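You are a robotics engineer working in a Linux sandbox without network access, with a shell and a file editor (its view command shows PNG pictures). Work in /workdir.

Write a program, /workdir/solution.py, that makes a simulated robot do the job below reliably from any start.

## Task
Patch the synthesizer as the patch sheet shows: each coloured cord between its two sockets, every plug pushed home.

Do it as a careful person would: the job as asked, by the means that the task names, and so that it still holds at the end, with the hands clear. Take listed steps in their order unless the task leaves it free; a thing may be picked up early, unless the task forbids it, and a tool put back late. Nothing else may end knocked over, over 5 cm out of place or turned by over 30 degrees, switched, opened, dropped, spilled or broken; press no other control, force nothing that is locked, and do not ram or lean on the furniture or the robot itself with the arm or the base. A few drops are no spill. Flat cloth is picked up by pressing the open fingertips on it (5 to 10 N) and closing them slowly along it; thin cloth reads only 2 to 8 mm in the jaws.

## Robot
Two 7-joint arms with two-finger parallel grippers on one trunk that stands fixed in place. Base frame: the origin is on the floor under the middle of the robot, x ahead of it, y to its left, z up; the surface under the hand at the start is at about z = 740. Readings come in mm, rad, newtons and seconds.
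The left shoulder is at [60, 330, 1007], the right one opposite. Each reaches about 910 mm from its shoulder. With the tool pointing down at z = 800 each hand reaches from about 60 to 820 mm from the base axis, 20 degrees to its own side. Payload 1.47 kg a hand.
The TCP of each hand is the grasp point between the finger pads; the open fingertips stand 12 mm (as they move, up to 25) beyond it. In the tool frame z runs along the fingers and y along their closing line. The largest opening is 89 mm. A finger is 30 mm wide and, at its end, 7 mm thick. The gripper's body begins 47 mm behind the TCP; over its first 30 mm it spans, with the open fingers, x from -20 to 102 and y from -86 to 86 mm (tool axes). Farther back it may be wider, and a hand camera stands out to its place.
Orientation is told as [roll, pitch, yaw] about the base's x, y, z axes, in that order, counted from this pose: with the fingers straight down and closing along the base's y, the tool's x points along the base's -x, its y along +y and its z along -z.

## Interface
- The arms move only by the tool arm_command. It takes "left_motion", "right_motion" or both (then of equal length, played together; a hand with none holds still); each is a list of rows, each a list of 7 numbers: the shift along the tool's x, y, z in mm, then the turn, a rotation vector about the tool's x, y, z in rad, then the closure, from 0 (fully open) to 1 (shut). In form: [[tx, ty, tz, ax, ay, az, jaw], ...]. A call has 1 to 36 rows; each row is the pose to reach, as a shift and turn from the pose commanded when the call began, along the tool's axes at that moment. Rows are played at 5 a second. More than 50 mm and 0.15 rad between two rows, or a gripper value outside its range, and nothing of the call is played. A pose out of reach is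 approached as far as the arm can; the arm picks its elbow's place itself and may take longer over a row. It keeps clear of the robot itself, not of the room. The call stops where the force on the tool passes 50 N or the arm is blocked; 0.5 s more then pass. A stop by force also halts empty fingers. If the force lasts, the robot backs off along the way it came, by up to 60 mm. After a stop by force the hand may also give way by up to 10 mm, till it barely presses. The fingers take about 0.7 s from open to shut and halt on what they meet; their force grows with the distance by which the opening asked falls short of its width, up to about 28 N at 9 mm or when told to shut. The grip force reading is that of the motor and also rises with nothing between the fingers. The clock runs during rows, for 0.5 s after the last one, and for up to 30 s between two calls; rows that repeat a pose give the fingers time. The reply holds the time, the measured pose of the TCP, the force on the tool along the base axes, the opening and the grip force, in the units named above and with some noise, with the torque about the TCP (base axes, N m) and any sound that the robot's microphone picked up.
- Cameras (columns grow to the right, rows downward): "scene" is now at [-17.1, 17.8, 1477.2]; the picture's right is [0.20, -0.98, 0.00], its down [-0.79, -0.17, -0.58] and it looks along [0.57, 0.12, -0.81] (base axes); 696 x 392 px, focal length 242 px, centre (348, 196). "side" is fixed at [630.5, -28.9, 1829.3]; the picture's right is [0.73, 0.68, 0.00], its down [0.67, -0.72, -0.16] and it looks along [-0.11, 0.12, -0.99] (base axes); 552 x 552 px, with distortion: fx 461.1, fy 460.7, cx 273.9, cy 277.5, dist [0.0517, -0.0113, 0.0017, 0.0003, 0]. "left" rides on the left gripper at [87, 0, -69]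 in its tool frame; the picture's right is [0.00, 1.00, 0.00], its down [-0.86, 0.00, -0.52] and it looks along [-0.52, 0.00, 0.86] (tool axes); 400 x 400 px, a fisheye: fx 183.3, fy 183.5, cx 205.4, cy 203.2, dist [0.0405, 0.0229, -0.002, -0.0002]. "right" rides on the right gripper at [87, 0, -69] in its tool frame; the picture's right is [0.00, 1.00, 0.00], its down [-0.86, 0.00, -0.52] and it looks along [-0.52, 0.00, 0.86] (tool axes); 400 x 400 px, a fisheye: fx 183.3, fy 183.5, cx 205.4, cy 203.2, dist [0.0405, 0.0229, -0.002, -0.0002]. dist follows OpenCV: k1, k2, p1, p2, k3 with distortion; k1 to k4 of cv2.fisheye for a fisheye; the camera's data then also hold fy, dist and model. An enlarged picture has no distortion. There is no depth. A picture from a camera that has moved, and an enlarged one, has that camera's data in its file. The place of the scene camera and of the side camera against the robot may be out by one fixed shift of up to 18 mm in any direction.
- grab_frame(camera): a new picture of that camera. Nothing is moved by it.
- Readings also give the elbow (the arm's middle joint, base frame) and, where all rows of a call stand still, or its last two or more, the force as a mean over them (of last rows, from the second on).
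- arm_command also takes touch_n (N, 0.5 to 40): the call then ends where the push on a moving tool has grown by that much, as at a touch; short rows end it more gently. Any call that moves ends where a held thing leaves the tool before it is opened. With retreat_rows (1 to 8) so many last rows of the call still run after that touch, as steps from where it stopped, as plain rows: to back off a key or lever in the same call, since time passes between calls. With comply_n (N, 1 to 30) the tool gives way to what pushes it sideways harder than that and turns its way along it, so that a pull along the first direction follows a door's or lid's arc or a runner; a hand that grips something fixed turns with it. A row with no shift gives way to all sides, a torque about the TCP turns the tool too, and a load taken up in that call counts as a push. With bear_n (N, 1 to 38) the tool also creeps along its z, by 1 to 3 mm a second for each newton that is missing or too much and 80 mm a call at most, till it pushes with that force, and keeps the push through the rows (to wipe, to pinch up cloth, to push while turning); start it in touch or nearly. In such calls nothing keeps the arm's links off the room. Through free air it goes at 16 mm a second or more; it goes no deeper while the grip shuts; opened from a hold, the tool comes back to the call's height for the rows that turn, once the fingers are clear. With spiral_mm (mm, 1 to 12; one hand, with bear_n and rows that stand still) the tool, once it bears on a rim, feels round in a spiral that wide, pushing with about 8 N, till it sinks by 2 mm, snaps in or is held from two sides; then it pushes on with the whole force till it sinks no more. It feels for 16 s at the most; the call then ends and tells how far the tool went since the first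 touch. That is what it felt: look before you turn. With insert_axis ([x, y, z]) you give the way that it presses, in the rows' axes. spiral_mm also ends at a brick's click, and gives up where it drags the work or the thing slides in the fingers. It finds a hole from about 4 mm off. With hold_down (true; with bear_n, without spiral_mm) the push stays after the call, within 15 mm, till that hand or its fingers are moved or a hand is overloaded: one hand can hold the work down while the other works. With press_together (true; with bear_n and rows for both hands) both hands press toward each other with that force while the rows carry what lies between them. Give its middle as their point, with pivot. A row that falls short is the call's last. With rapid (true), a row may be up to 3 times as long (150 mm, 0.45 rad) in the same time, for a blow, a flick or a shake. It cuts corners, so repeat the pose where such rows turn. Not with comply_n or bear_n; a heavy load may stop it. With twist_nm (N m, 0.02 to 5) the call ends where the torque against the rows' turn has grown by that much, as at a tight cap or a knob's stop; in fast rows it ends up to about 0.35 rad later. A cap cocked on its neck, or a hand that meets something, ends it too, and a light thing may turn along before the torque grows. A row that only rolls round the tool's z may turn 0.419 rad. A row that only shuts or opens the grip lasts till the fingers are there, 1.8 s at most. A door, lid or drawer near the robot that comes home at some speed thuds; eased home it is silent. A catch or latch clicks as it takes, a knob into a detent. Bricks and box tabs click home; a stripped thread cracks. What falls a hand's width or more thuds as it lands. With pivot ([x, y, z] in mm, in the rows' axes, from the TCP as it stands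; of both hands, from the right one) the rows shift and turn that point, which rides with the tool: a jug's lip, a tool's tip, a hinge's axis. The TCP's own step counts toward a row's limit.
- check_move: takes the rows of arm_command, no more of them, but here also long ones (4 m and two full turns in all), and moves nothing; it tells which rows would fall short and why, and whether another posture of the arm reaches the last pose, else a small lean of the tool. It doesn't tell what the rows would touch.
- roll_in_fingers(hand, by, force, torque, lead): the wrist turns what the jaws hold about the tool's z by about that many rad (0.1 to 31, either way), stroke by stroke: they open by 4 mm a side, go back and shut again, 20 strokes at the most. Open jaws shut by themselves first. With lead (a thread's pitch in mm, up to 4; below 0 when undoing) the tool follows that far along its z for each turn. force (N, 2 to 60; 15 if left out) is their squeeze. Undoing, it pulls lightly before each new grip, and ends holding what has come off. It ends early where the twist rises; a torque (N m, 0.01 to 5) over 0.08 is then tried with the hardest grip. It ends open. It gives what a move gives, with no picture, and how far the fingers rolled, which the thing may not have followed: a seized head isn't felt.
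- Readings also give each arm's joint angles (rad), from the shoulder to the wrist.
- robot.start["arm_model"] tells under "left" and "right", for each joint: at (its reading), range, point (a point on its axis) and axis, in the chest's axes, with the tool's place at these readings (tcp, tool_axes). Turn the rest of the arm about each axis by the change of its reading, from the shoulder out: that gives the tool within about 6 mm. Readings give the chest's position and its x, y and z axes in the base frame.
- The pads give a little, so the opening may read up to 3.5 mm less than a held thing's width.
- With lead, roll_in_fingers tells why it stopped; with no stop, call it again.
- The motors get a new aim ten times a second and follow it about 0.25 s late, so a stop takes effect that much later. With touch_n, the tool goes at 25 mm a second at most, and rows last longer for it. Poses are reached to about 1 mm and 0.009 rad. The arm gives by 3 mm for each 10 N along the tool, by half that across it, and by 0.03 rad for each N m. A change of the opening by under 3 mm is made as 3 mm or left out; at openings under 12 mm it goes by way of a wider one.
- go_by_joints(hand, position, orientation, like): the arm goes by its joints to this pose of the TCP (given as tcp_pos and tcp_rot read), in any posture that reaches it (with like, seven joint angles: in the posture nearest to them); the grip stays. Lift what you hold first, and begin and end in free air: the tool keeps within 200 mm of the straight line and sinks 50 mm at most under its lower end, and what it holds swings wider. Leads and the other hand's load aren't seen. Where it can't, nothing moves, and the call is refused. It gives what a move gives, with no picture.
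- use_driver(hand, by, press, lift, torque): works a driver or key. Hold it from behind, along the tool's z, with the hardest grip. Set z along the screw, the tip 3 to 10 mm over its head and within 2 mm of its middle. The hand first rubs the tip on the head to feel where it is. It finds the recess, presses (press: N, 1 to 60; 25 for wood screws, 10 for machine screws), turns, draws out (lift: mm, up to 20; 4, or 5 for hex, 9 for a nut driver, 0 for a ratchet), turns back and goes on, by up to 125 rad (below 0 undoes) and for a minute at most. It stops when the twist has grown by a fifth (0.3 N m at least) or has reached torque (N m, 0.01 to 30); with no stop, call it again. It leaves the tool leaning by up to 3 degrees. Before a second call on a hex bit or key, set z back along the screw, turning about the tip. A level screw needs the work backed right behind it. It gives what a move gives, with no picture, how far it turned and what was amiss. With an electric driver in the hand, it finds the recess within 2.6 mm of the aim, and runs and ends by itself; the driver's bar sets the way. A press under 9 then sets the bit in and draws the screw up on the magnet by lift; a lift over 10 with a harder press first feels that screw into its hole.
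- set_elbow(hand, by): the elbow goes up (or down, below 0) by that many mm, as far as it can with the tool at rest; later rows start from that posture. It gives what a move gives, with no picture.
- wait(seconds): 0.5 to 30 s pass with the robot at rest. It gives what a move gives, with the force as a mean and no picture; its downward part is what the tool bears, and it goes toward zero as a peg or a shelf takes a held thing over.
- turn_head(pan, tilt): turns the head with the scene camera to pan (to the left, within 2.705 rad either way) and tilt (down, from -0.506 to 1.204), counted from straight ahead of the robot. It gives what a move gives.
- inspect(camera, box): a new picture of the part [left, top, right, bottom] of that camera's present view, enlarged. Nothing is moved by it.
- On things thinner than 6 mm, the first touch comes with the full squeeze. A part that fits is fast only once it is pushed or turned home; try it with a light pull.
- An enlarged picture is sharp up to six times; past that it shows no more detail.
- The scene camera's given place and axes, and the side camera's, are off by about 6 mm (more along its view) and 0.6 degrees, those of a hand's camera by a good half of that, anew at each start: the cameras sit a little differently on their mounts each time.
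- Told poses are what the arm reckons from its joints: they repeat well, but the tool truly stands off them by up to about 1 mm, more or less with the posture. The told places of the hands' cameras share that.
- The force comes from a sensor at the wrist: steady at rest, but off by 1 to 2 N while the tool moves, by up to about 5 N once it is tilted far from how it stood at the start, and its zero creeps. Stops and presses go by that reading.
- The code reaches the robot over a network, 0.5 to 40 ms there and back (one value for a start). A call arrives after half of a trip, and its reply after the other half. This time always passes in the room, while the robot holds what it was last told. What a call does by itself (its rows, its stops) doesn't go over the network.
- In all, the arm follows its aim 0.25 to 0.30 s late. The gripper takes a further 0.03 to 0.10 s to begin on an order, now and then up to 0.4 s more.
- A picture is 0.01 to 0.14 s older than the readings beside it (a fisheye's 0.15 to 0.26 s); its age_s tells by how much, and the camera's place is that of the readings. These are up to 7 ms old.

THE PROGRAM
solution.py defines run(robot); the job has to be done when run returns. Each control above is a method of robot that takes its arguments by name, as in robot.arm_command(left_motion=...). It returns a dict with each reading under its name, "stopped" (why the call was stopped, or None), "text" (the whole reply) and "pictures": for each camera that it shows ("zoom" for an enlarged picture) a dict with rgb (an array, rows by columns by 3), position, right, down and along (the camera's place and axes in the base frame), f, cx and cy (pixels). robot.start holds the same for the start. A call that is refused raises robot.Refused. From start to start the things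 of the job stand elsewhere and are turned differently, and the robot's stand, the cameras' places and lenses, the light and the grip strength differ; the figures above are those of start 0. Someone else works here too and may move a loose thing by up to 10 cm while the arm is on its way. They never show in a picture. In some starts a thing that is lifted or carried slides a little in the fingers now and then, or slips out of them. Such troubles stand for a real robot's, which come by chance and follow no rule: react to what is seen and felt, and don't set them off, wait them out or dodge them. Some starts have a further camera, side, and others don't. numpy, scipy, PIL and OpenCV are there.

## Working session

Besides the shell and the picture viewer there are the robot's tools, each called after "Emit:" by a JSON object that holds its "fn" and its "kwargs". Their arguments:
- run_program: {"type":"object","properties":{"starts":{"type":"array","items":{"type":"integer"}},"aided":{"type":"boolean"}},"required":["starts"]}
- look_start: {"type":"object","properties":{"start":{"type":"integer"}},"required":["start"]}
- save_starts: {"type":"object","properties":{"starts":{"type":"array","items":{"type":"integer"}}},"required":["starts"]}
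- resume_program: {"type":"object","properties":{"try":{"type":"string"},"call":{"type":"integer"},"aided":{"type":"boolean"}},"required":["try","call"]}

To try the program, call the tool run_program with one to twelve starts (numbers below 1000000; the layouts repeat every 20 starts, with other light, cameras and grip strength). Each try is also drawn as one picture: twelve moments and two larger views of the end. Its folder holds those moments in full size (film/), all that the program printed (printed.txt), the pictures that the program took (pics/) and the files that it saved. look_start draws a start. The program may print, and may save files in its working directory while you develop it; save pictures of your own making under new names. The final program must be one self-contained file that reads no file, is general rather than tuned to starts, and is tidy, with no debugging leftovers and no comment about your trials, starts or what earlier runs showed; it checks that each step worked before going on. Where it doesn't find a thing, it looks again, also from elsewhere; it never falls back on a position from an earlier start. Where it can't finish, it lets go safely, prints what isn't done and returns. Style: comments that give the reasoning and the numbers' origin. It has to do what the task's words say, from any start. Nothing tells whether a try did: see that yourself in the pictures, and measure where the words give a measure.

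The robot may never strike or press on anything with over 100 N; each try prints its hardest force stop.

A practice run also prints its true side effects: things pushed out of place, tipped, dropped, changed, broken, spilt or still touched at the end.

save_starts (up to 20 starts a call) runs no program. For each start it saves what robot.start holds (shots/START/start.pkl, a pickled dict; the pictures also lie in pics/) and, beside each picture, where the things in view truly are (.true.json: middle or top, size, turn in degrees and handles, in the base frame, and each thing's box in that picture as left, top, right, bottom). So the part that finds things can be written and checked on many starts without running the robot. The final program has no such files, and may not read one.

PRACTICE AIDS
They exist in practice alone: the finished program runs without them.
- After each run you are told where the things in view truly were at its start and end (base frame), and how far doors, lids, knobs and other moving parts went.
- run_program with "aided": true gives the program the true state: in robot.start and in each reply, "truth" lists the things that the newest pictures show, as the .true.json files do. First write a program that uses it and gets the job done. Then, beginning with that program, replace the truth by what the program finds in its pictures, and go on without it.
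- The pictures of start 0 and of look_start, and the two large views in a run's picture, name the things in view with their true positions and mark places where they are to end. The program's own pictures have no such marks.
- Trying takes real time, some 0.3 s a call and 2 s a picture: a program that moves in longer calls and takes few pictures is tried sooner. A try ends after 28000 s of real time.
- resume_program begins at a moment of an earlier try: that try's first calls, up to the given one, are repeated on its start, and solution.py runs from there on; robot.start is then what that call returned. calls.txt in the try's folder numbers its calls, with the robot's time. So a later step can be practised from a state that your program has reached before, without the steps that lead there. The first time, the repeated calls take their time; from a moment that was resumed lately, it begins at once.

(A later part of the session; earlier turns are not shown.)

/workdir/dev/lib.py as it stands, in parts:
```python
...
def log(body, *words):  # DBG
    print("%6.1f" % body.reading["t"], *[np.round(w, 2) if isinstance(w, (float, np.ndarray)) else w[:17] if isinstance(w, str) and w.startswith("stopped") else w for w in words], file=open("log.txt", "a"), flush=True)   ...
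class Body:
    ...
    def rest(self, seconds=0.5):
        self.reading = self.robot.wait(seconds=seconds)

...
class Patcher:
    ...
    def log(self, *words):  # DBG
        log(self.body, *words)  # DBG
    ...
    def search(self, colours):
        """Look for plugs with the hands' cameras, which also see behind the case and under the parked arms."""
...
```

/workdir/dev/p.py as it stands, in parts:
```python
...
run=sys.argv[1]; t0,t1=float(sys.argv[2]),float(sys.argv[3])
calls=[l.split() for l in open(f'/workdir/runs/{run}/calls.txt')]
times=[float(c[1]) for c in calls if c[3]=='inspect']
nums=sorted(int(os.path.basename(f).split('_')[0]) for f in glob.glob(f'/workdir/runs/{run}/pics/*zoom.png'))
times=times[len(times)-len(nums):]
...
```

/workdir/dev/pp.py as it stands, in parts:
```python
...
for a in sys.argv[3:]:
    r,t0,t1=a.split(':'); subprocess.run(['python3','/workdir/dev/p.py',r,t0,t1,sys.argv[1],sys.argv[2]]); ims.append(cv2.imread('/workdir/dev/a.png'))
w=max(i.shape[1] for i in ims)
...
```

Emit:
{"fn": "run_program", "kwargs": {"starts": [8,9,10,11,12,13,14,15,16,17,18,19], "aided": true}}

```text
start 8: the program ran to its end; ended at 1604 s after 997 calls; force stops 0; side effects: none; picture: runs/024_start8/film.png
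truly, at the start (base frame, mm): white patch cord middle [617.0, -249.0, 743.0]; white patch plug middle [523.0, -293.0, 747.0], turned -53.0 degrees; white patch plug middle [546.0, -325.0, 747.0], turned -54.0 degrees; red patch cord middle [804.0, 197.0, 743.0]; red patch plug middle [703.0, 224.0, 747.0], turned -93.0 degrees; red patch plug middle [701.0, 184.0, 747.0], turned -94.0 degrees; yellow patch cord middle [810.0, -484.0, 743.0]; yellow patch plug middle [716.0, -438.0, 747.0], turned -105.0 degrees; yellow patch plug middle [706.0, -476.0, 747.0], turned -105.0 degrees; blue patch cord middle [681.0, 92.0, 743.0]; blue patch plug middle [602.0, 161.0, 747.0], turned -120.0 degrees; blue patch plug middle [582.0, 127.0, 747.0], turned -120.0 degrees; green patch cord middle [616.0, 400.0, 743.0]; green patch plug middle [512.0, 411.0, 747.0], turned -84.0 degrees; green patch plug middle [516.0, 371.0, 747.0], turned -84.0 degrees; orange patch cord middle [692.0, -417.0, 743.0]
truly, at the end (base frame, mm): white patch cord middle [385.0, 211.0, 760.0]; white patch plug middle [389.0, 130.0, 747.0], turned 125.0 degrees; white patch plug middle [420.0, 214.0, 747.0], turned 159.0 degrees; red patch cord middle [595.0, -44.0, 887.0]; red patch plug middle [595.0, -11.0, 795.0], turned 74.0 degrees; red patch plug middle [630.0, -58.0, 795.0], turned -158.0 degrees; yellow patch cord middle [566.0, -88.0, 849.0]; yellow patch plug middle [558.0, -9.0, 795.0], turned 49.0 degrees; yellow patch plug middle [626.0, -150.0, 795.0], turned 163.0 degrees; blue patch cord middle [569.0, -52.0, 874.0]; blue patch plug middle [556.0, -55.0, 795.0], turned 54.0 degrees; blue patch plug middle [628.0, -104.0, 795.0], turned 9.0 degrees; green patch cord middle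 [595.0, -149.0, 833.0]; green patch plug middle [554.0, -101.0, 795.0], turned 90.0 degrees; green patch plug middle [624.0, -196.0, 795.0], turned 53.0 degrees; orange patch cord middle [549.0, -181.0, 844.0]
Trying again: the white plug did not go home
Trying again: the white plug is not seen clearly
Trying again: the white plug did not go home
Trying again: the white plug did not go home
Trying again: the left hand holds 0.0 mm, not the white plug's 6.4
Trying again: the white plug did not go home
Trying again: the white plug is no longer where it lay
open: {'white': [(0, 0), (0, 1)]}

start 9: the program ran to its end; ended at 2185 s after 1360 calls; force stops 0; side effects: none; picture: runs/024_start9/film.png
truly, at the start (base frame, mm): white patch cord middle [751.0, -315.0, 743.0]; white patch plug middle [656.0, -271.0, 747.0], turned -104.0 degrees; white patch plug middle [647.0, -310.0, 747.0], turned -104.0 degrees; red patch cord middle [662.0, 195.0, 743.0]; red patch plug middle [562.0, 227.0, 747.0], turned -96.0 degrees; red patch plug middle [557.0, 187.0, 747.0], turned -96.0 degrees; yellow patch cord middle [809.0, -527.0, 743.0]; yellow patch plug middle [710.0, -493.0, 747.0], turned -99.0 degrees; yellow patch plug middle [704.0, -532.0, 747.0], turned -99.0 degrees; blue patch cord middle [798.0, 130.0, 743.0]; blue patch plug middle [695.0, 148.0, 747.0], turned -89.0 degrees; blue patch plug middle [695.0, 108.0, 747.0], turned -89.0 degrees; green patch cord middle [689.0, 350.0, 743.0]; green patch plug middle [612.0, 420.0, 747.0], turned -121.0 degrees; green patch plug middle [591.0, 385.0, 747.0], turned -121.0 degrees; orange patch cord middle [642.0, -349.0, 743.0]
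truly, at the end (base frame, mm): white patch cord middle [692.0, -6.0, 816.0]; white patch plug middle [694.0, -13.0, 795.0], turned 148.0 degrees; white patch plug middle [700.0, 33.0, 795.0], turned 97.0 degrees; red patch cord middle [637.0, -48.0, 851.0]; red patch plug middle [658.0, -8.0, 795.0], turned 70.0 degrees; red patch plug middle [688.0, -59.0, 795.0], turned 42.0 degrees; yellow patch cord middle [659.0, -66.0, 837.0]; yellow patch plug middle [621.0, -3.0, 795.0], turned 131.0 degrees; yellow patch plug middle [676.0, -150.0, 795.0], turned 55.0 degrees; blue patch cord middle [600.0, -92.0, 833.0]; blue patch plug middle [615.0, -49.0, 795.0], turned -25.0 degrees; blue patch plug middle [682.0, -104.0, 796.0], turned -170.0 degrees; green patch cord middle [664.0, -127.0, 831.0]; green patch plug middle [609.0, -94.0, 795.0], turned -70.0 degrees; green patch plug middle [670.0, -195.0, 795.0], turned 101.0 degrees; orange patch cord middle [599.0, -141.0, 831.0]
Trying again: the purple plug did not go home
Trying again: the purple plug did not go home
Trying again: the purple plug did not go home
Trying again: the blue plug did not go home
Trying again: the purple plug is no longer where it lay
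Trying again: the purple plug is no longer where it lay
Trying again: the purple plug is not seen clearly
Trying again: the purple plug did not go home
Trying again: the purple plug did not go home
Trying again: the purple plug did not go home
Trying again: the purple plug did not go home
open: {'purple': [(1, 0)]}

start 10: the program ran to its end; ended at 1368 s after 875 calls; force stops 1, the hardest at 50 N; side effects: none; picture: runs/024_start10/film.png
truly, at the start (base frame, mm): white patch cord middle [655.0, -267.0, 743.0]; white patch plug middle [554.0, -242.0, 747.0], turned -93.0 degrees; white patch plug middle [552.0, -281.0, 747.0], turned -93.0 degrees; red patch cord middle [533.0, 203.0, 743.0]; red patch plug middle [429.0, 189.0, 747.0], turned -71.0 degrees; red patch plug middle [442.0, 151.0, 747.0], turned -71.0 degrees; yellow patch cord middle [687.0, -369.0, 743.0]; yellow patch plug middle [588.0, -402.0, 747.0], turned -61.0 degrees; yellow patch plug middle [607.0, -436.0, 747.0], turned -61.0 degrees; blue patch cord middle [731.0, 171.0, 743.0]; blue patch plug middle [628.0, 192.0, 747.0], turned -90.0 degrees; blue patch plug middle [628.0, 152.0, 747.0], turned -91.0 degrees; green patch cord middle [758.0, 476.0, 743.0]; green patch plug middle [658.0, 445.0, 747.0], turned -61.0 degrees; green patch plug middle [677.0, 410.0, 747.0], turned -61.0 degrees; orange patch cord middle [538.0, -377.0, 743.0]
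truly, at the end (base frame, mm): white patch cord middle [563.0, 71.0, 819.0]; white patch plug middle [580.0, 12.0, 795.0], turned -74.0 degrees; white patch plug middle [584.0, 58.0, 795.0], turned 35.0 degrees; red patch cord middle [535.0, 26.0, 845.0]; red patch plug middle [576.0, -33.0, 795.0], turned -33.0 degrees; red patch plug middle [543.0, 15.0, 796.0], turned 70.0 degrees; yellow patch cord middle [557.0, -34.0, 836.0]; yellow patch plug middle [568.0, -125.0, 795.0], turned -87.0 degrees; yellow patch plug middle [506.0, 19.0, 795.0], turned 159.0 degrees; blue patch cord middle [510.0, -78.0, 857.0]; blue patch plug middle [502.0, -27.0, 795.0], turned 163.0 degrees; blue patch plug middle [572.0, -79.0, 795.0], turned -168.0 degrees; green patch cord middle [559.0, -94.0, 849.0]; green patch plug middle [564.0, -171.0, 795.0], turned 4.0 degrees; green patch plug middle [498.0, -73.0, 795.0], turned 46.0 degrees; orange patch cord middle [553.0, -118.0, 819.0]
Trying again: the blue plug did not go home
Trying again: the right hand holds 0.0 mm, not the blue plug's 6.4
open: {}

start 11: the program ran to its end; ended at 2214 s after 1273 calls; force stops 0; side effects: none; picture: runs/024_start11/film.png
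truly, at the start (base frame, mm): white patch cord middle [739.0, -193.0, 743.0]; white patch plug middle [635.0, -191.0, 747.0], turned -80.0 degrees; white patch plug middle [641.0, -230.0, 747.0], turned -80.0 degrees; red patch cord middle [852.0, 341.0, 743.0]; red patch plug middle [748.0, 332.0, 747.0], turned -73.0 degrees; red patch plug middle [759.0, 294.0, 747.0], turned -73.0 degrees; yellow patch cord middle [606.0, -407.0, 743.0]; yellow patch plug middle [517.0, -352.0, 747.0], turned -111.0 degrees; yellow patch plug middle [503.0, -390.0, 747.0], turned -111.0 degrees; blue patch cord middle [690.0, 244.0, 743.0]; blue patch plug middle [594.0, 286.0, 747.0], turned -103.0 degrees; blue patch plug middle [585.0, 247.0, 747.0], turned -103.0 degrees; green patch cord middle [599.0, 416.0, 743.0]; green patch plug middle [503.0, 375.0, 747.0], turned -56.0 degrees; green patch plug middle [525.0, 343.0, 747.0], turned -56.0 degrees; orange patch cord middle [712.0, -328.0, 743.0]
truly, at the end (base frame, mm): white patch cord middle [341.0, -238.0, 743.0]; white patch plug middle [419.0, -366.0, 747.0], turned 31.0 degrees; white patch plug middle [360.0, -90.0, 747.0], turned 174.0 degrees; red patch cord middle [361.0, 97.0, 745.0]; red patch plug middle [355.0, 99.0, 747.0], turned -26.0 degrees; red patch plug middle [407.0, 111.0, 747.0], turned 58.0 degrees; yellow patch cord middle [526.0, 84.0, 760.0]; yellow patch plug middle [569.0, 19.0, 747.0], turned 149.0 degrees; yellow patch plug middle [497.0, 77.0, 750.0], turned 0.0 degrees; blue patch cord middle [308.0, 380.0, 759.0]; blue patch plug middle [350.0, 415.0, 747.0], turned -104.0 degrees; blue patch plug middle [299.0, 448.0, 747.0], turned 136.0 degrees; green patch cord middle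 [608.0, -27.0, 838.0]; green patch plug middle [646.0, -105.0, 796.0], turned 83.0 degrees; green patch plug middle [602.0, 4.0, 796.0], turned -86.0 degrees; orange patch cord middle [641.0, -78.0, 844.0]
Trying again: the blue plug did not go home
Trying again: the red plug did not go home
Trying again: the red plug did not go home
Trying again: the red plug did not go home
Trying again: the fingers met something beside the red plug
Trying again: the yellow plug did not go home
Trying again: the yellow plug did not go home
Trying again: the yellow plug lies where no hand can take it
Trying again: the blue plug did not go home
Trying again: the blue plug did not go home
Trying again: the blue plug is seen differently each time
Trying again: the fingers met something beside the yellow plug
Trying again: the fingers met something beside the red plug
Trying again: the left hand holds 0.0 mm, not the red plug's 6.4
open: {'white': [(0, 0), (0, 1)], 'red': [(0, 2), (1, 1)], 'yellow': [(0, 4), (2, 1)], 'blue': [(0, 3), (2, 2)]}

start 12: the program ran to its end; ended at 1611 s after 1034 calls; force stops 1, the hardest at 50 N; side effects: none; picture: runs/024_start12/film.png
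truly, at the start (base frame, mm): white patch cord middle [627.0, -232.0, 743.0]; white patch plug middle [522.0, -223.0, 747.0], turned -83.0 degrees; white patch plug middle [527.0, -263.0, 747.0], turned -83.0 degrees; red patch cord middle [571.0, 180.0, 743.0]; red patch plug middle [473.0, 145.0, 747.0], turned -59.0 degrees; red patch plug middle [493.0, 111.0, 747.0], turned -59.0 degrees; yellow patch cord middle [730.0, -453.0, 743.0]; yellow patch plug middle [628.0, -430.0, 747.0], turned -92.0 degrees; yellow patch plug middle [627.0, -469.0, 747.0], turned -92.0 degrees; blue patch cord middle [756.0, 176.0, 743.0]; blue patch plug middle [670.0, 192.0, 747.0], turned -86.0 degrees; blue patch plug middle [673.0, 152.0, 747.0], turned -86.0 degrees; green patch cord middle [764.0, 376.0, 743.0]; green patch plug middle [684.0, 443.0, 747.0], turned -119.0 degrees; green patch plug middle [665.0, 409.0, 747.0], turned -119.0 degrees; orange patch cord middle [618.0, -346.0, 743.0]
truly, at the end (base frame, mm): white patch cord middle [460.0, 443.0, 818.0]; white patch plug middle [489.0, 397.0, 795.0], turned 34.0 degrees; white patch plug middle [503.0, 441.0, 796.0], turned 126.0 degrees; red patch cord middle [419.0, 386.0, 814.0]; red patch plug middle [454.0, 407.0, 795.0], turned 50.0 degrees; red patch plug middle [476.0, 353.0, 795.0], turned 40.0 degrees; yellow patch cord middle [406.0, 329.0, 857.0]; yellow patch plug middle [448.0, 273.0, 797.0], turned -35.0 degrees; yellow patch plug middle [419.0, 418.0, 797.0], turned -97.0 degrees; blue patch cord middle [408.0, 327.0, 837.0]; blue patch plug middle [405.0, 374.0, 795.0], turned 65.0 degrees; blue patch plug middle [463.0, 309.0, 796.0], turned 104.0 degrees; green patch cord middle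 [400.0, 263.0, 819.0]; green patch plug middle [436.0, 221.0, 795.0], turned 166.0 degrees; green patch plug middle [392.0, 330.0, 795.0], turned 84.0 degrees; orange patch cord middle [389.0, 296.0, 846.0]
Trying again: the yellow plug did not go home
Trying again: the yellow plug did not go home
Trying again: the yellow plug is not seen clearly
Trying again: the fingers met something beside the yellow plug
Trying again: the yellow plug did not go home
Trying again: the fingers missed the standing yellow plug
Trying again: the left hand did not get where it was sent (stopped in row 5 (left hand): the force on the tool passed its limit at 50 N (the readings are from after the stop); the commanded pose is now the measured one)
Trying again: the fingers missed the standing yellow plug
Trying again: the fingers missed the standing yellow plug
Trying again: the fingers missed the standing yellow plug
Trying again: the fingers missed the standing yellow plug
open: {'yellow': [(0, 4)]}

start 13: the program ran to its end; ended at 1963 s after 1168 calls; force stops 0; side effects: none; picture: runs/024_start13/film.png
truly, at the start (base frame, mm): white patch cord middle [610.0, -214.0, 743.0]; white patch plug middle [507.0, -194.0, 747.0], turned -90.0 degrees; white patch plug middle [507.0, -234.0, 747.0], turned -90.0 degrees; red patch cord middle [718.0, 232.0, 747.0]; red patch plug middle [632.0, 284.0, 747.0], turned 53.0 degrees; red patch plug middle [619.0, 246.0, 748.0], turned 87.0 degrees; yellow patch cord middle [575.0, -369.0, 743.0]; yellow patch plug middle [471.0, -371.0, 747.0], turned -78.0 degrees; yellow patch plug middle [479.0, -410.0, 747.0], turned -78.0 degrees; blue patch cord middle [551.0, 185.0, 743.0]; blue patch plug middle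 [483.0, 264.0, 747.0], turned -128.0 degrees; blue patch plug middle [458.0, 233.0, 747.0], turned -128.0 degrees; green patch cord middle [653.0, 517.0, 743.0]; green patch plug middle [549.0, 511.0, 747.0], turned -75.0 degrees; green patch plug middle [559.0, 473.0, 747.0], turned -75.0 degrees; orange patch cord middle [624.0, -314.0, 743.0]
truly, at the end (base frame, mm): white patch cord middle [584.0, -245.0, 743.0]; white patch plug middle [532.0, -330.0, 747.0], turned -17.0 degrees; white patch plug middle [543.0, -341.0, 747.0], turned -32.0 degrees; red patch cord middle [513.0, 83.0, 761.0]; red patch plug middle [500.0, 25.0, 747.0], turned 114.0 degrees; red patch plug middle [510.0, 97.0, 747.0], turned 71.0 degrees; yellow patch cord middle [443.0, 31.0, 749.0]; yellow patch plug middle [400.0, 59.0, 747.0], turned 131.0 degrees; yellow patch plug middle [446.0, 60.0, 747.0], turned -29.0 degrees; blue patch cord middle [410.0, 24.0, 761.0]; blue patch plug middle [426.0, 50.0, 754.0], turned -92.0 degrees; blue patch plug middle [387.0, 73.0, 747.0], turned -35.0 degrees; green patch cord middle [262.0, -208.0, 870.0]; green patch plug middle [226.0, -151.0, 795.0], turned -64.0 degrees; green patch plug middle [311.0, -233.0, 795.0], turned 112.0 degrees; orange patch cord middle [275.0, -205.0, 895.0]
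Trying again: the red plug did not go home
Trying again: the green plug did not go home
Trying again: the white plug is no longer where it lay
While clearing the hands: the right arm was stopped (stopped (right hand): the arm was blocked; the commanded pose is now the measured one)
Trying again: the red plug is no longer where it lay
Trying again: the white plug is not seen clearly
Trying again: the left hand holds 0.0 mm, not the yellow plug's 14.0
Trying again: the left hand holds 0.0 mm, not the red plug's 14.0
Trying again: the white plug is no longer where it lay
Trying again: the left hand holds 0.0 mm, not the red plug's 14.0
Trying again: the white plug is not seen clearly
Trying again: the blue plug is no longer where it lay
Trying again: the left hand holds 0.0 mm, not the yellow plug's 14.0
Trying again: the right hand holds 0.0 mm, not the yellow plug's 14.0
Trying again: the fingers met something beside the white plug
Trying again: the left hand holds 0.0 mm, not the blue plug's 14.0
Trying again: the right hand holds 2.0 mm, not the blue plug's 14.0
Trying again: the fingers met something beside the white plug
Trying again: the right hand holds 0.0 mm, not the blue plug's 14.0
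Trying again: the fingers met something beside the white plug
Trying again: the left hand holds 0.0 mm, not the blue plug's 6.4
Trying again: no plug was seen within reach
Trying again: no plug was seen within reach
open: {'white': [(0, 0), (0, 1)], 'red': [(0, 2), (1, 1)], 'yellow': [(0, 4), (2, 1)], 'blue': [(0, 3), (2, 2)]}

start 14: the program ran to its end; ended at 1369 s after 854 calls; force stops 0; side effects: none; picture: runs/024_start14/film.png
truly, at the start (base frame, mm): white patch cord middle [841.0, -217.0, 743.0]; white patch plug middle [740.0, -189.0, 747.0], turned -94.0 degrees; white patch plug middle [737.0, -228.0, 747.0], turned -95.0 degrees; red patch cord middle [752.0, 314.0, 743.0]; red patch plug middle [649.0, 332.0, 747.0], turned -88.0 degrees; red patch plug middle [650.0, 292.0, 747.0], turned -89.0 degrees; yellow patch cord middle [747.0, -327.0, 743.0]; yellow patch plug middle [648.0, -359.0, 747.0], turned -61.0 degrees; yellow patch plug middle [668.0, -394.0, 747.0], turned -61.0 degrees; blue patch cord middle [692.0, 238.0, 743.0]; blue patch plug middle [587.0, 252.0, 747.0], turned -78.0 degrees; blue patch plug middle [595.0, 213.0, 747.0], turned -78.0 degrees; green patch cord middle [820.0, 486.0, 743.0]; green patch plug middle [716.0, 488.0, 747.0], turned -80.0 degrees; green patch plug middle [723.0, 449.0, 747.0], turned -80.0 degrees; orange patch cord middle [671.0, -214.0, 743.0]
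truly, at the end (base frame, mm): white patch cord middle [428.0, 130.0, 796.0]; white patch plug middle [385.0, 125.0, 747.0], turned 38.0 degrees; white patch plug middle [414.0, 204.0, 747.0], turned 51.0 degrees; red patch cord middle [638.0, 71.0, 829.0]; red patch plug middle [637.0, 35.0, 795.0], turned 45.0 degrees; red patch plug middle [606.0, 86.0, 795.0], turned 108.0 degrees; yellow patch cord middle [610.0, 36.0, 816.0]; yellow patch plug middle [625.0, -56.0, 795.0], turned -61.0 degrees; yellow patch plug middle [569.0, 90.0, 795.0], turned 115.0 degrees; blue patch cord middle [599.0, 63.0, 855.0]; blue patch plug middle [563.0, 45.0, 796.0], turned -25.0 degrees; blue patch plug middle [631.0, -10.0, 795.0], turned 86.0 degrees; green patch cord middle [608.0, -57.0, 825.0]; green patch plug middle [557.0, -1.0, 796.0], turned 111.0 degrees; green patch plug middle [619.0, -101.0, 795.0], turned 80.0 degrees; orange patch cord middle [568.0, -102.0, 881.0]
Trying again: the white plug did not go home
Trying again: the fingers met something beside the white plug
Trying again: the white plug did not go home
Trying again: the white plug is not seen clearly
open: {'white': [(0, 0), (0, 1)]}

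start 15: the program ran to its end; ended at 1738 s after 1042 calls; force stops 0; side effects: none; picture: runs/024_start15/film.png
truly, at the start (base frame, mm): white patch cord middle [661.0, -303.0, 743.0]; white patch plug middle [557.0, -287.0, 747.0], turned -87.0 degrees; white patch plug middle [559.0, -327.0, 747.0], turned -87.0 degrees; red patch cord middle [723.0, 234.0, 743.0]; red patch plug middle [619.0, 222.0, 747.0], turned -72.0 degrees; red patch plug middle [631.0, 184.0, 747.0], turned -72.0 degrees; yellow patch cord middle [691.0, -544.0, 743.0]; yellow patch plug middle [615.0, -472.0, 747.0], turned -123.0 degrees; yellow patch plug middle [593.0, -506.0, 747.0], turned -123.0 degrees; blue patch cord middle [584.0, 155.0, 743.0]; blue patch plug middle [483.0, 180.0, 747.0], turned -93.0 degrees; blue patch plug middle [481.0, 140.0, 747.0], turned -93.0 degrees; green patch cord middle [521.0, 353.0, 743.0]; green patch plug middle [429.0, 401.0, 747.0], turned -106.0 degrees; green patch plug middle [418.0, 363.0, 747.0], turned -106.0 degrees; orange patch cord middle [620.0, -398.0, 743.0]
truly, at the end (base frame, mm): white patch cord middle [318.0, 58.0, 751.0]; white patch plug middle [329.0, -11.0, 747.0], turned -61.0 degrees; white patch plug middle [355.0, 116.0, 747.0], turned -124.0 degrees; red patch cord middle [546.0, -37.0, 866.0]; red patch plug middle [608.0, -68.0, 795.0], turned 3.0 degrees; red patch plug middle [562.0, -31.0, 795.0], turned 115.0 degrees; yellow patch cord middle [580.0, -104.0, 830.0]; yellow patch plug middle [526.0, -39.0, 796.0], turned 173.0 degrees; yellow patch plug middle [627.0, -158.0, 795.0], turned 31.0 degrees; blue patch cord middle [521.0, -74.0, 800.0]; blue patch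 plug middle [495.0, -118.0, 747.0], turned 53.0 degrees; blue patch plug middle [553.0, -86.0, 797.0], turned 113.0 degrees; green patch cord middle [560.0, -203.0, 838.0]; green patch plug middle [637.0, -203.0, 795.0], turned 94.0 degrees; green patch plug middle [545.0, -129.0, 795.0], turned -64.0 degrees; orange patch cord middle [632.0, -180.0, 826.0]
Trying again: the white plug did not go home
Trying again: the blue plug did not go home
Trying again: the white plug is no longer where it lay
Trying again: the white plug is no longer where it lay
Trying again: the right hand holds 2.9 mm, not the blue plug's 14.0
Trying again: the white plug is no longer where it lay
Trying again: the white plug is no longer where it lay
Trying again: the white plug is no longer where it lay
Trying again: the white plug is no longer where it lay
Trying again: the white plug is no longer where it lay
Trying again: the blue plug lies where no hand can take it
Trying again: the blue plug lies where no hand can take it
Trying again: no plug was seen within reach
open: {'white': [(0, 0), (0, 1)], 'blue': [(0, 3), (2, 2)]}

start 16: the program ran to its end; ended at 1954 s after 1239 calls; force stops 1, the hardest at 50 N; side effects: pat white lead a on the floor; picture: runs/024_start16/film.png
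truly, at the start (base frame, mm): white patch cord middle [683.0, -231.0, 743.0]; white patch plug middle [579.0, -220.0, 747.0], turned -85.0 degrees; white patch plug middle [583.0, -260.0, 747.0], turned -85.0 degrees; red patch cord middle [555.0, 203.0, 743.0]; red patch plug middle [467.0, 213.0, 747.0], turned -108.0 degrees; red patch plug middle [455.0, 176.0, 747.0], turned -108.0 degrees; yellow patch cord middle [615.0, -473.0, 743.0]; yellow patch plug middle [536.0, -404.0, 747.0], turned -120.0 degrees; yellow patch plug middle [516.0, -439.0, 747.0], turned -120.0 degrees; blue patch cord middle [699.0, 151.0, 743.0]; blue patch plug middle [609.0, 205.0, 747.0], turned -110.0 degrees; blue patch plug middle [596.0, 167.0, 747.0], turned -110.0 degrees; green patch cord middle [573.0, 399.0, 743.0]; green patch plug middle [490.0, 463.0, 747.0], turned -116.0 degrees; green patch plug middle [473.0, 427.0, 747.0], turned -116.0 degrees; orange patch cord middle [639.0, -304.0, 743.0]
truly, at the end (base frame, mm): white patch cord middle [229.0, -2.0, 44.0]; white patch plug middle [357.0, -56.0, 7.0], turned 81.0 degrees; white patch plug middle [153.0, 89.0, 53.0], turned -94.0 degrees; red patch cord middle [377.0, 97.0, 751.0]; red patch plug middle [423.0, 195.0, 747.0], turned 126.0 degrees; red patch plug middle [365.0, 154.0, 747.0], turned 141.0 degrees; yellow patch cord middle [552.0, -4.0, 818.0]; yellow patch plug middle [602.0, -88.0, 796.0], turned -31.0 degrees; yellow patch plug middle [492.0, 23.0, 795.0], turned 116.0 degrees; blue patch cord middle [492.0, 17.0, 848.0]; blue patch plug middle [496.0, 2.0, 836.0], turned 113.0 degrees; blue patch plug middle [505.0, -21.0, 795.0], turned 161.0 degrees; green patch cord middle [536.0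, -61.0, 848.0]; green patch plug middle [518.0, -65.0, 796.0], turned 50.0 degrees; green patch plug middle [615.0, -132.0, 795.0], turned 64.0 degrees; orange patch cord middle [554.0, -83.0, 868.0]
Trying again: the right hand did not get where it was sent (it fell short)
Trying again: the fingers met something beside the white plug
Trying again: the fingers met something beside the white plug
Trying again: the fingers met something beside the white plug
Trying again: the blue plug did not go home
Trying again: the blue plug did not go home
Trying again: the blue plug is not seen clearly
Trying again: the fingers met something beside the blue plug
Trying again: the fingers met something beside the blue plug
Trying again: the right hand did not get where it was sent (stopped in row 8 (right hand): the held thing left the tool; the commanded pose is now the measured one)
Trying again: the blue plug did not go home
Trying again: the fingers met something beside the blue plug
Trying again: the fingers met something beside the blue plug
Trying again: the blue plug did not go home
open: {'white': [(0, 0), (0, 1)], 'blue': [(0, 3)]}

start 17: the program crashed; ended at 888 s after 578 calls; force stops 0; side effects: pat green lead b is still touched; pat green lead is still touched; picture: runs/024_start17/film.png
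truly, at the start (base frame, mm): white patch cord middle [755.0, -257.0, 743.0]; white patch plug middle [653.0, -233.0, 747.0], turned -91.0 degrees; white patch plug middle [651.0, -273.0, 747.0], turned -92.0 degrees; red patch cord middle [733.0, 239.0, 743.0]; red patch plug middle [633.0, 268.0, 747.0], turned -95.0 degrees; red patch plug middle [629.0, 228.0, 747.0], turned -95.0 degrees; yellow patch cord middle [795.0, -417.0, 743.0]; yellow patch plug middle [691.0, -426.0, 747.0], turned -74.0 degrees; yellow patch plug middle [702.0, -464.0, 747.0], turned -74.0 degrees; blue patch cord middle [726.0, 175.0, 743.0]; blue patch plug middle [623.0, 195.0, 747.0], turned -90.0 degrees; blue patch plug middle [623.0, 155.0, 747.0], turned -90.0 degrees; green patch cord middle [608.0, 349.0, 743.0]; green patch plug middle [518.0, 312.0, 747.0], turned -71.0 degrees; green patch plug middle [531.0, 275.0, 747.0], turned -71.0 degrees; orange patch cord middle [731.0, -331.0, 743.0]
truly, at the end (base frame, mm): white patch cord middle [755.0, -257.0, 743.0]; white patch plug middle [653.0, -233.0, 747.0], turned -91.0 degrees; white patch plug middle [651.0, -273.0, 747.0], turned -92.0 degrees; red patch cord middle [733.0, 239.0, 743.0]; red patch plug middle [633.0, 268.0, 747.0], turned -95.0 degrees; red patch plug middle [629.0, 228.0, 747.0], turned -95.0 degrees; yellow patch cord middle [388.0, 130.0, 764.0]; yellow patch plug middle [332.0, 39.0, 747.0], turned 51.0 degrees; yellow patch plug middle [371.0, 184.0, 747.0], turned -72.0 degrees; blue patch cord middle [636.0, -63.0, 823.0]; blue patch plug middle [618.0, 1.0, 795.0], turned 71.0 degrees; blue patch plug middle [673.0, -66.0, 795.0], turned 49.0 degrees; green patch cord middle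 [605.0, -175.0, 899.0]; green patch plug middle [643.0, -153.0, 795.0], turned 106.0 degrees; green patch plug middle [551.0, -110.0, 872.0], turned -158.0 degrees; orange patch cord middle [731.0, -331.0, 743.0]
Trying again: the purple plug did not go home
Trying again: the yellow plug did not go home
Trying again: the yellow plug did not go home
Trying again: the yellow plug did not go home
Trying again: the green plug did not go home
Traceback (most recent call last):
  File "solution.py", line 1610, in work
    self.step(colours)
    ~~~~~~~~~^^^^^^^^^
  File "solution.py", line 1594, in step
    self.insert(plan)
    ~~~~~~~~~~~^^^^^^
  File "solution.py", line 1495, in insert
    raise Trouble(f"the {colour} plug did not go home")
<run_path>.Trouble: the green plug did not go home

During handling of the above exception, another exception occurred:

Traceback (most recent call last):
  File "solution.py", line 1665, in run
    p.work()
    ~~~~~~^^
  File "solution.py", line 1615, in work
    self.recover()
    ~~~~~~~~~~~~^^
  File "solution.py", line 1563, in recover
    self.put_down()
    ~~~~~~~~~~~~~^^
  File "solution.py", line 1538, in put_down
    self.lay(*self.planner.laying(hand, body.pose(hand), body.joints(hand), held, colour, fast, way)[0])
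    ~~~~~~~~^^^^^^^^^^^^^^^^^^^^^^^^^^^^^^^^^^^^^^^^^^^^^^^^^^^^^^^^^^^^^^^^^^^^^^^^^^^^^^^^^^^^^^^^^^^^
  File "solution.py", line 1526, in lay
    stopped = body.glide(hand, *path[:-1], step=10, touch_n=8)
  File "solution.py", line 703, in glide
    stopped = self.play(hand, [rows[i] for i in part], **options)
  File "solution.py", line 683, in play
    self.reading = self.robot.arm_command(**{hand + "_motion": rows}, **options)
                   ~~~~~~~~~~~~~~~~~~~~~~^^^^^^^^^^^^^^^^^^^^^^^^^^^^^^^^^^^^^^^
  File "solution.py", line 1639, in call
    return getattr(self.r, name)(**k)
           ~~~~~~~~~~~~~~~~~~~~~^^^^^
Refused: row 1 steps farther than a row can; nothing moved

start 18: the program crashed; ended at 1180 s after 756 calls; force stops 0; side effects: pat white lead a is still touched; pat white lead is still touched; picture: runs/024_start18/film.png
truly, at the start (base frame, mm): white patch cord middle [725.0, -266.0, 743.0]; white patch plug middle [624.0, -240.0, 747.0], turned -93.0 degrees; white patch plug middle [622.0, -280.0, 747.0], turned -93.0 degrees; red patch cord middle [743.0, 265.0, 743.0]; red patch plug middle [640.0, 282.0, 747.0], turned -88.0 degrees; red patch plug middle [641.0, 242.0, 747.0], turned -88.0 degrees; yellow patch cord middle [551.0, -350.0, 743.0]; yellow patch plug middle [453.0, -314.0, 747.0], turned -100.0 degrees; yellow patch plug middle [447.0, -353.0, 747.0], turned -100.0 degrees; blue patch cord middle [635.0, 225.0, 743.0]; blue patch plug middle [535.0, 193.0, 747.0], turned -61.0 degrees; blue patch plug middle [555.0, 158.0, 747.0], turned -61.0 degrees; green patch cord middle [769.0, 443.0, 743.0]; green patch plug middle [664.0, 447.0, 747.0], turned -80.0 degrees; green patch plug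 middle [671.0, 407.0, 747.0], turned -80.0 degrees; orange patch cord middle [575.0, -277.0, 743.0]
truly, at the end (base frame, mm): white patch cord middle [657.0, 34.0, 872.0]; white patch plug middle [652.0, 24.0, 879.0], turned -12.0 degrees; white patch plug middle [671.0, 65.0, 795.0], turned 34.0 degrees; red patch cord middle [605.0, 8.0, 837.0]; red patch plug middle [631.0, 22.0, 795.0], turned 156.0 degrees; red patch plug middle [664.0, -27.0, 795.0], turned 86.0 degrees; yellow patch cord middle [634.0, -43.0, 824.0]; yellow patch plug middle [594.0, 25.0, 796.0], turned 29.0 degrees; yellow patch plug middle [656.0, -118.0, 795.0], turned 90.0 degrees; blue patch cord middle [611.0, -5.0, 861.0]; blue patch plug middle [590.0, -21.0, 796.0], turned 4.0 degrees; blue patch plug middle [660.0, -72.0, 796.0], turned 75.0 degrees; green patch cord middle [636.0, -86.0, 831.0]; green patch plug middle [653.0, -164.0, 796.0], turned -52.0 degrees; green patch plug middle [586.0, -66.0, 795.0], turned 44.0 degrees; orange patch cord middle [578.0, -127.0, 823.0]
Trying again: the red plug did not go home
Trying again: the white plug did not go home
Traceback (most recent call last):
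  File "solution.py", line 1610, in work
    self.step(colours)
    ~~~~~~~~~^^^^^^^^^
  File "solution.py", line 1594, in step
    self.insert(plan)
    ~~~~~~~~~~~^^^^^^
  File "solution.py", line 1495, in insert
    raise Trouble(f"the {colour} plug did not go home")
<run_path>.Trouble: the white plug did not go home

During handling of the above exception, another exception occurred:

Traceback (most recent call last):
  File "solution.py", line 1665, in run
    p.work()
    ~~~~~~^^
  File "solution.py", line 1615, in work
    self.recover()
    ~~~~~~~~~~~~^^
  File "solution.py", line 1563, in recover
    self.put_down()
    ~~~~~~~~~~~~~^^
  File "solution.py", line 1538, in put_down
    self.lay(*self.planner.laying(hand, body.pose(hand), body.joints(hand), held, colour, fast, way)[0])
    ~~~~~~~~^^^^^^^^^^^^^^^^^^^^^^^^^^^^^^^^^^^^^^^^^^^^^^^^^^^^^^^^^^^^^^^^^^^^^^^^^^^^^^^^^^^^^^^^^^^^
  File "solution.py", line 1526, in lay
    stopped = body.glide(hand, *path[:-1], step=10, touch_n=8)
  File "solution.py", line 703, in glide
    stopped = self.play(hand, [rows[i] for i in part], **options)
  File "solution.py", line 683, in play
    self.reading = self.robot.arm_command(**{hand + "_motion": rows}, **options)
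                   ~~~~~~~~~~~~~~~~~~~~~~^^^^^^^^^^^^^^^^^^^^^^^^^^^^^^^^^^^^^^^
  File "solution.py", line 1639, in call
    return getattr(self.r, name)(**k)
           ~~~~~~~~~~~~~~~~~~~~~^^^^^
Refused: row 1 steps farther than a row can; nothing moved

start 19: the program ran to its end; ended at 1944 s after 1106 calls; force stops 0; side effects: none; picture: runs/024_start19/film.png
truly, at the start (base frame, mm): white patch cord middle [761.0, -357.0, 743.0]; white patch plug middle [658.0, -342.0, 747.0], turned -87.0 degrees; white patch plug middle [659.0, -381.0, 747.0], turned -87.0 degrees; red patch cord middle [602.0, 94.0, 743.0]; red patch plug middle [505.0, 132.0, 747.0], turned -100.0 degrees; red patch plug middle [498.0, 93.0, 747.0], turned -100.0 degrees; yellow patch cord middle [793.0, -482.0, 743.0]; yellow patch plug middle [693.0, -510.0, 747.0], turned -64.0 degrees; yellow patch plug middle [711.0, -545.0, 747.0], turned -64.0 degrees; blue patch cord middle [596.0, -47.0, 743.0]; blue patch plug middle [508.0, 8.0, 747.0], turned -109.0 degrees; blue patch plug middle [492.0, -28.0, 747.0], turned -113.0 degrees; green patch cord middle [608.0, 325.0, 743.0]; green patch plug middle [505.0, 343.0, 747.0], turned -88.0 degrees; green patch plug middle [506.0, 303.0, 747.0], turned -88.0 degrees; orange patch cord middle [607.0, -399.0, 743.0]
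truly, at the end (base frame, mm): white patch cord middle [754.0, 12.0, 843.0]; white patch plug middle [734.0, -52.0, 795.0], turned -61.0 degrees; white patch plug middle [731.0, -6.0, 795.0], turned 85.0 degrees; red patch cord middle [685.0, -53.0, 867.0]; red patch plug middle [698.0, -55.0, 795.0], turned -35.0 degrees; red patch plug middle [738.0, -98.0, 795.0], turned 29.0 degrees; yellow patch cord middle [682.0, -137.0, 839.0]; yellow patch plug middle [661.0, -58.0, 796.0], turned 140.0 degrees; yellow patch plug middle [745.0, -189.0, 795.0], turned 180.0 degrees; blue patch cord middle [616.0, 29.0, 744.0]; blue patch plug middle [676.0, 61.0, 747.0], turned 173.0 degrees; blue patch plug middle [654.0, 148.0, 747.0], turned 127.0 degrees; green patch cord middle [685.0, -209.0, 877.0]; green patch plug middle [668.0, -149.0, 795.0], turned 73.0 degrees; green patch plug middle [749.0, -235.0, 795.0], turned 55.0 degrees; orange patch cord middle [405.0, 136.0, 744.0]
Trying again: the left hand did not get where it was sent (stopped in row 12 (left hand): the held thing left the tool; the commanded pose is now the measured one)
Trying again: the purple plug did not go home
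Trying again: the purple plug did not go home
Trying again: the purple plug did not go home
Trying again: the purple plug did not go home
Trying again: the left hand did not get where it was sent (stopped in row 14 (left hand): the held thing left the tool; the commanded pose is now the measured one)
Trying again: the purple plug did not go home
Trying again: the left hand did not get where it was sent (stopped in row 14 (left hand): the held thing left the tool; the commanded pose is now the measured one)
Trying again: the left hand did not get where it was sent (stopped in row 13 (left hand): the held thing left the tool; the commanded pose is now the measured one)
Trying again: the left hand did not get where it was sent (stopped in row 13 (left hand): the held thing left the tool; the commanded pose is now the measured one)
Trying again: the left hand did not get where it was sent (stopped in row 11 (left hand): the held thing left the tool; the commanded pose is now the measured one)
open: {'orange': [(1, 4), (1, 5)], 'blue': [(0, 3), (2, 2)], 'purple': [(1, 3)]}
```

```bash
cd /workdir && cat > dev/st.py <<'E'
#!/usr/bin/env python3
"""st.py RUN...: one token per insertion: colour+socket, 1st/2nd, outcome (+ snap, S shove snap, X fail:depth), twist"""
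import sys,re
for run in sys.argv[1:]:
    L=open(f'/workdir/runs/{run}/log.txt').read().split('\n'); out=[]; cur=None
    for l in L:
        w=l.split()
        if len(w)<2: continue
        if w[1]=='PLAN': col=w[2][0]; hand=w[-3][0]
        if w[1]=='plan':
            m=re.search(r'plan \((\d), (\d)\)',l)
            if m: cur=dict(n=col+m[1]+m[2],tw=float(w[-1]),h=hand,shove=0,feel=0,d=0,f=0)
            else: out.append(col+'lay')
        if w[1]=='feel': cur['feel']+=1; cur['t']=w[0]
        if w[1]=='shove': cur['shove']=float(w[3])
        if w[1]=='nudge' and cur:
            f=float(re.findall(r'[-\d.]+',l)[-1]); cur['f']=max(cur['f'],f); cur['d']=max(cur['d'],float(w[3]))
        tw=lambda:('(%d)'%cur['tw'] if cur['tw'] else '')+('/f%d'%cur['feel'] if cur['feel']>1 else '')
        if w[1]=='in': out.append(cur['n']+('S' if cur['shove'] else '+')+tw()); cur=None
        if w[1]=='TROUBLE':
            out.append(cur['n']+'X%s[%d %.0f %.0f]'%(tw(),float(w[0]),cur['shove'],cur['d']) if 'go home' in l else '!%d'%float(w[0]))
        if w[1]=='UNPLUG': out.append('U%d'%float(w[0]))
    print(run.split('start')[1],' '.join(out))
E
python3 dev/st.py runs/024_start{8..19} 2>/dev/null || python3 dev/st.py 024_start{8..19}
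```

```text
8 w00X[122 21 26] w00+ !215 w01X(-103)[313 19 23] w01X(-132)[419 16 21] U439 g23+ g05+(208) o15+ olay o14S(69) y21+ y04+(163) b22+ b03+(113) p13+ p10+(-7) rlay r11+ r02+(114) !1443 w00X[1569 19 23] !1599
9 p13X[127 20 24] r11+ r02+(207) o14+ o15+(-154) w00+ w01+(-271) g05+ glay glay g23+(252) y21+ y04+(198) p13X[974 20 24] p13X[1088 20 25] b22+ b03X(168)[1280 26 29] b03+(167) p10+ !1454 !1467 !1484 U1489 p13X[1635 20 24] p13+ U1727 p13+ p10X(-19)[1945 20 25] p10X(24)[2057 20 25] p10X(216)[2169 19 23]
10 r11+ r02+(223) w00+ w01+(211) p10+ p13+(-84) g23+ g05+(-77) y21+ y04+(198)/f5 olay b22+ b03X(-16)[971 26 29] !1018 U1018 o15+ o14+(166) b22+ b03S(189)
11 b22X[121 19 24] r11X[234 18 24] p10+ play p13+(-261) g05+ g23+(114) r11+ r02X(204)[710 19 23] r02X(195)[844 18 23] rlay !901 U905 o15+ o14S(-12) y21+ y04X(-47)[1273 20 26] y04X(-3)[1382 19 27] !1411 U1416 wlay b22X[1635 21 24] wlay b22X[1827 20 22] wlay !1945 !1991 r11+ U2086 !2163 !2213
12 r11+ r02+(214) w00+ w01+(4) p13+ play p10+(37) g23+ g05+(211) o14+ o15+(251) y21+ y04X(197)[871 21 25] U885 b22+ b03+(-83) y21+ y04X(188)[1220 21 26] !1255 !1277 U1282 y21+ y04X(-58)[1487 20 25] U1506 !1520 !1532 U1536 !1549 U1554 !1567 U1572 !1586 U1591 !1605
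13 p13+ p10+(49) o15S o14+(28) r11X[415 20 23] g05+ g23X(225)[588 18 22] g23S(-14) !710 !730 !752 !850 blay blay !1068 !1095 !1195 !1220 !1249 !1337 !1446 !1477 !1562 !1663 !1688 !1779 !1824 !1868 !1909 !1956
14 g23+ g05+(-47) y21+ y04+(238) o15+ o14+(54) w00+ w01X(-93)[606 19 24] !640 wlay U702 r11S r02S(84) b22+ b03+(207) p13+ p10+(9) wlay w00X[1335 19 23] !1362
15 w00X[124 21 25] p13+ p10+(12) o15+ o14+(17) g05+ g23+(102) y21+ y04+(197) b22+ b03X(-82)[875 27 33] U888 !960 r11+ r02+(163) w01+ U1199 wlay w00+ U1374 !1436 !1503 !1519 !1539 !1557 !1581 !1604 !1635 !1687 !1732
16 o14+ o15+(22) p10+ p13+(-99) y21+ y04+(211) r11S r02+(216) g23+ g05+(165) !825 w00+ !922 !938 !956 U961 b22+ b03X(-79)[1171 20 24] U1182 b22X[1337 12 28] !1377 !1400 !1421 b22+ U1495 !1525 b22X/f7[1669 0 2] b22+ !1811 !1839 b03X(130)[1943 20 23]
17 b22+ b03+(216) p13X[273 27 31] y21+ y04X(-39)[447 20 25] y04X(-102)[554 18 23] y04X(6)[664 20 26] U687 g05+ g23X(57)[883 20 25]
18 o14+ o15+(51) p13+ p10+(21) y21+ y04+(249) g23+ g05+(178) r11+ r02X(-232)[724 27 31] r02+(193) b22+ b03+(157) w00+ w01X(264)/f7[1178 0 8]
19 !53 p13+ p10X(7)[213 17 22] p10X(3)[316 20 24] p10X(-39)[420 20 24] U437 w00+ w01+(189) y21+ y04+(208) g23+ g05+(173) olay rlay olay rlay p10X/f2[1176 18 24] !1222 p10X[1324 15 20] !1378 r11+ rlay r02+(169) !1617 olay olay olay !1815 !1852 p10+
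```

```bash
cd /workdir && cat > dev/ins.py <<'E'
#!/usr/bin/env python3
"""ins.py size KEY RUN...: the last picture before each log line with KEY, marked with the outcome. env BAD=1, GOOD=1, SKIP, MAX, AFTER=1 (first picture after)"""
import sys, glob, os, cv2, numpy as np, re
W=int(sys.argv[1]); key=sys.argv[2]; ims=[]; E=os.environ.get
for run in sys.argv[3:]:
    calls=[l.split() for l in open(f'/workdir/runs/{run}/calls.txt')]
    times=[float(c[1]) for c in calls if c[3]=='inspect']
    fs=sorted(glob.glob(f'/workdir/runs/{run}/pics/*zoom.png'),key=lambda f:int(os.path.basename(f).split('_')[0]))
    times=np.array(times[len(times)-len(fs):])
    L=open(f'/workdir/runs/{run}/log.txt').read().split('\n')
    for i,l in enumerate(L):
        w=l.split()
        if len(w)>1 and w[1]=='PLAN': name=w[2][0]+''.join(re.findall(r'\d',w[3]+w[4]))
        if len(w)>1 and w[1]==key:
            t=float(w[0]); rest=[]
            for m in L[i+1:]:
                if 'PLAN' in m: break
                rest.append(m)
            ok='snap' in ' '.join(rest)
            if E('BAD') and ok or E('GOOD') and not ok: continue
            im=cv2.imread(fs[np.flatnonzero(times<=t+0.25)[-1]+int(E('AFTER',0))]); im=cv2.resize(im,(W,W),interpolation=cv2.INTER_AREA)
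            cv2.putText(im,'%s %s %d'%(run.split('start')[1],name,t),(2,12),0,0.42,(0,255,0) if ok else (0,0,255),1); ims.append(im)
print(len(ims)); ims=ims[int(E('SKIP',0)):][:int(E('MAX',99))]
n=1500//W; ims+=[np.zeros_like(ims[0])]*(-len(ims)%n)
cv2.imwrite('/workdir/dev/a.png',np.vstack([np.hstack(ims[i:i+n]) for i in range(0,len(ims),n)]))
E
BAD=1 python3 dev/ins.py 187 aligned 024_start{8..19}
```

```text
55
```

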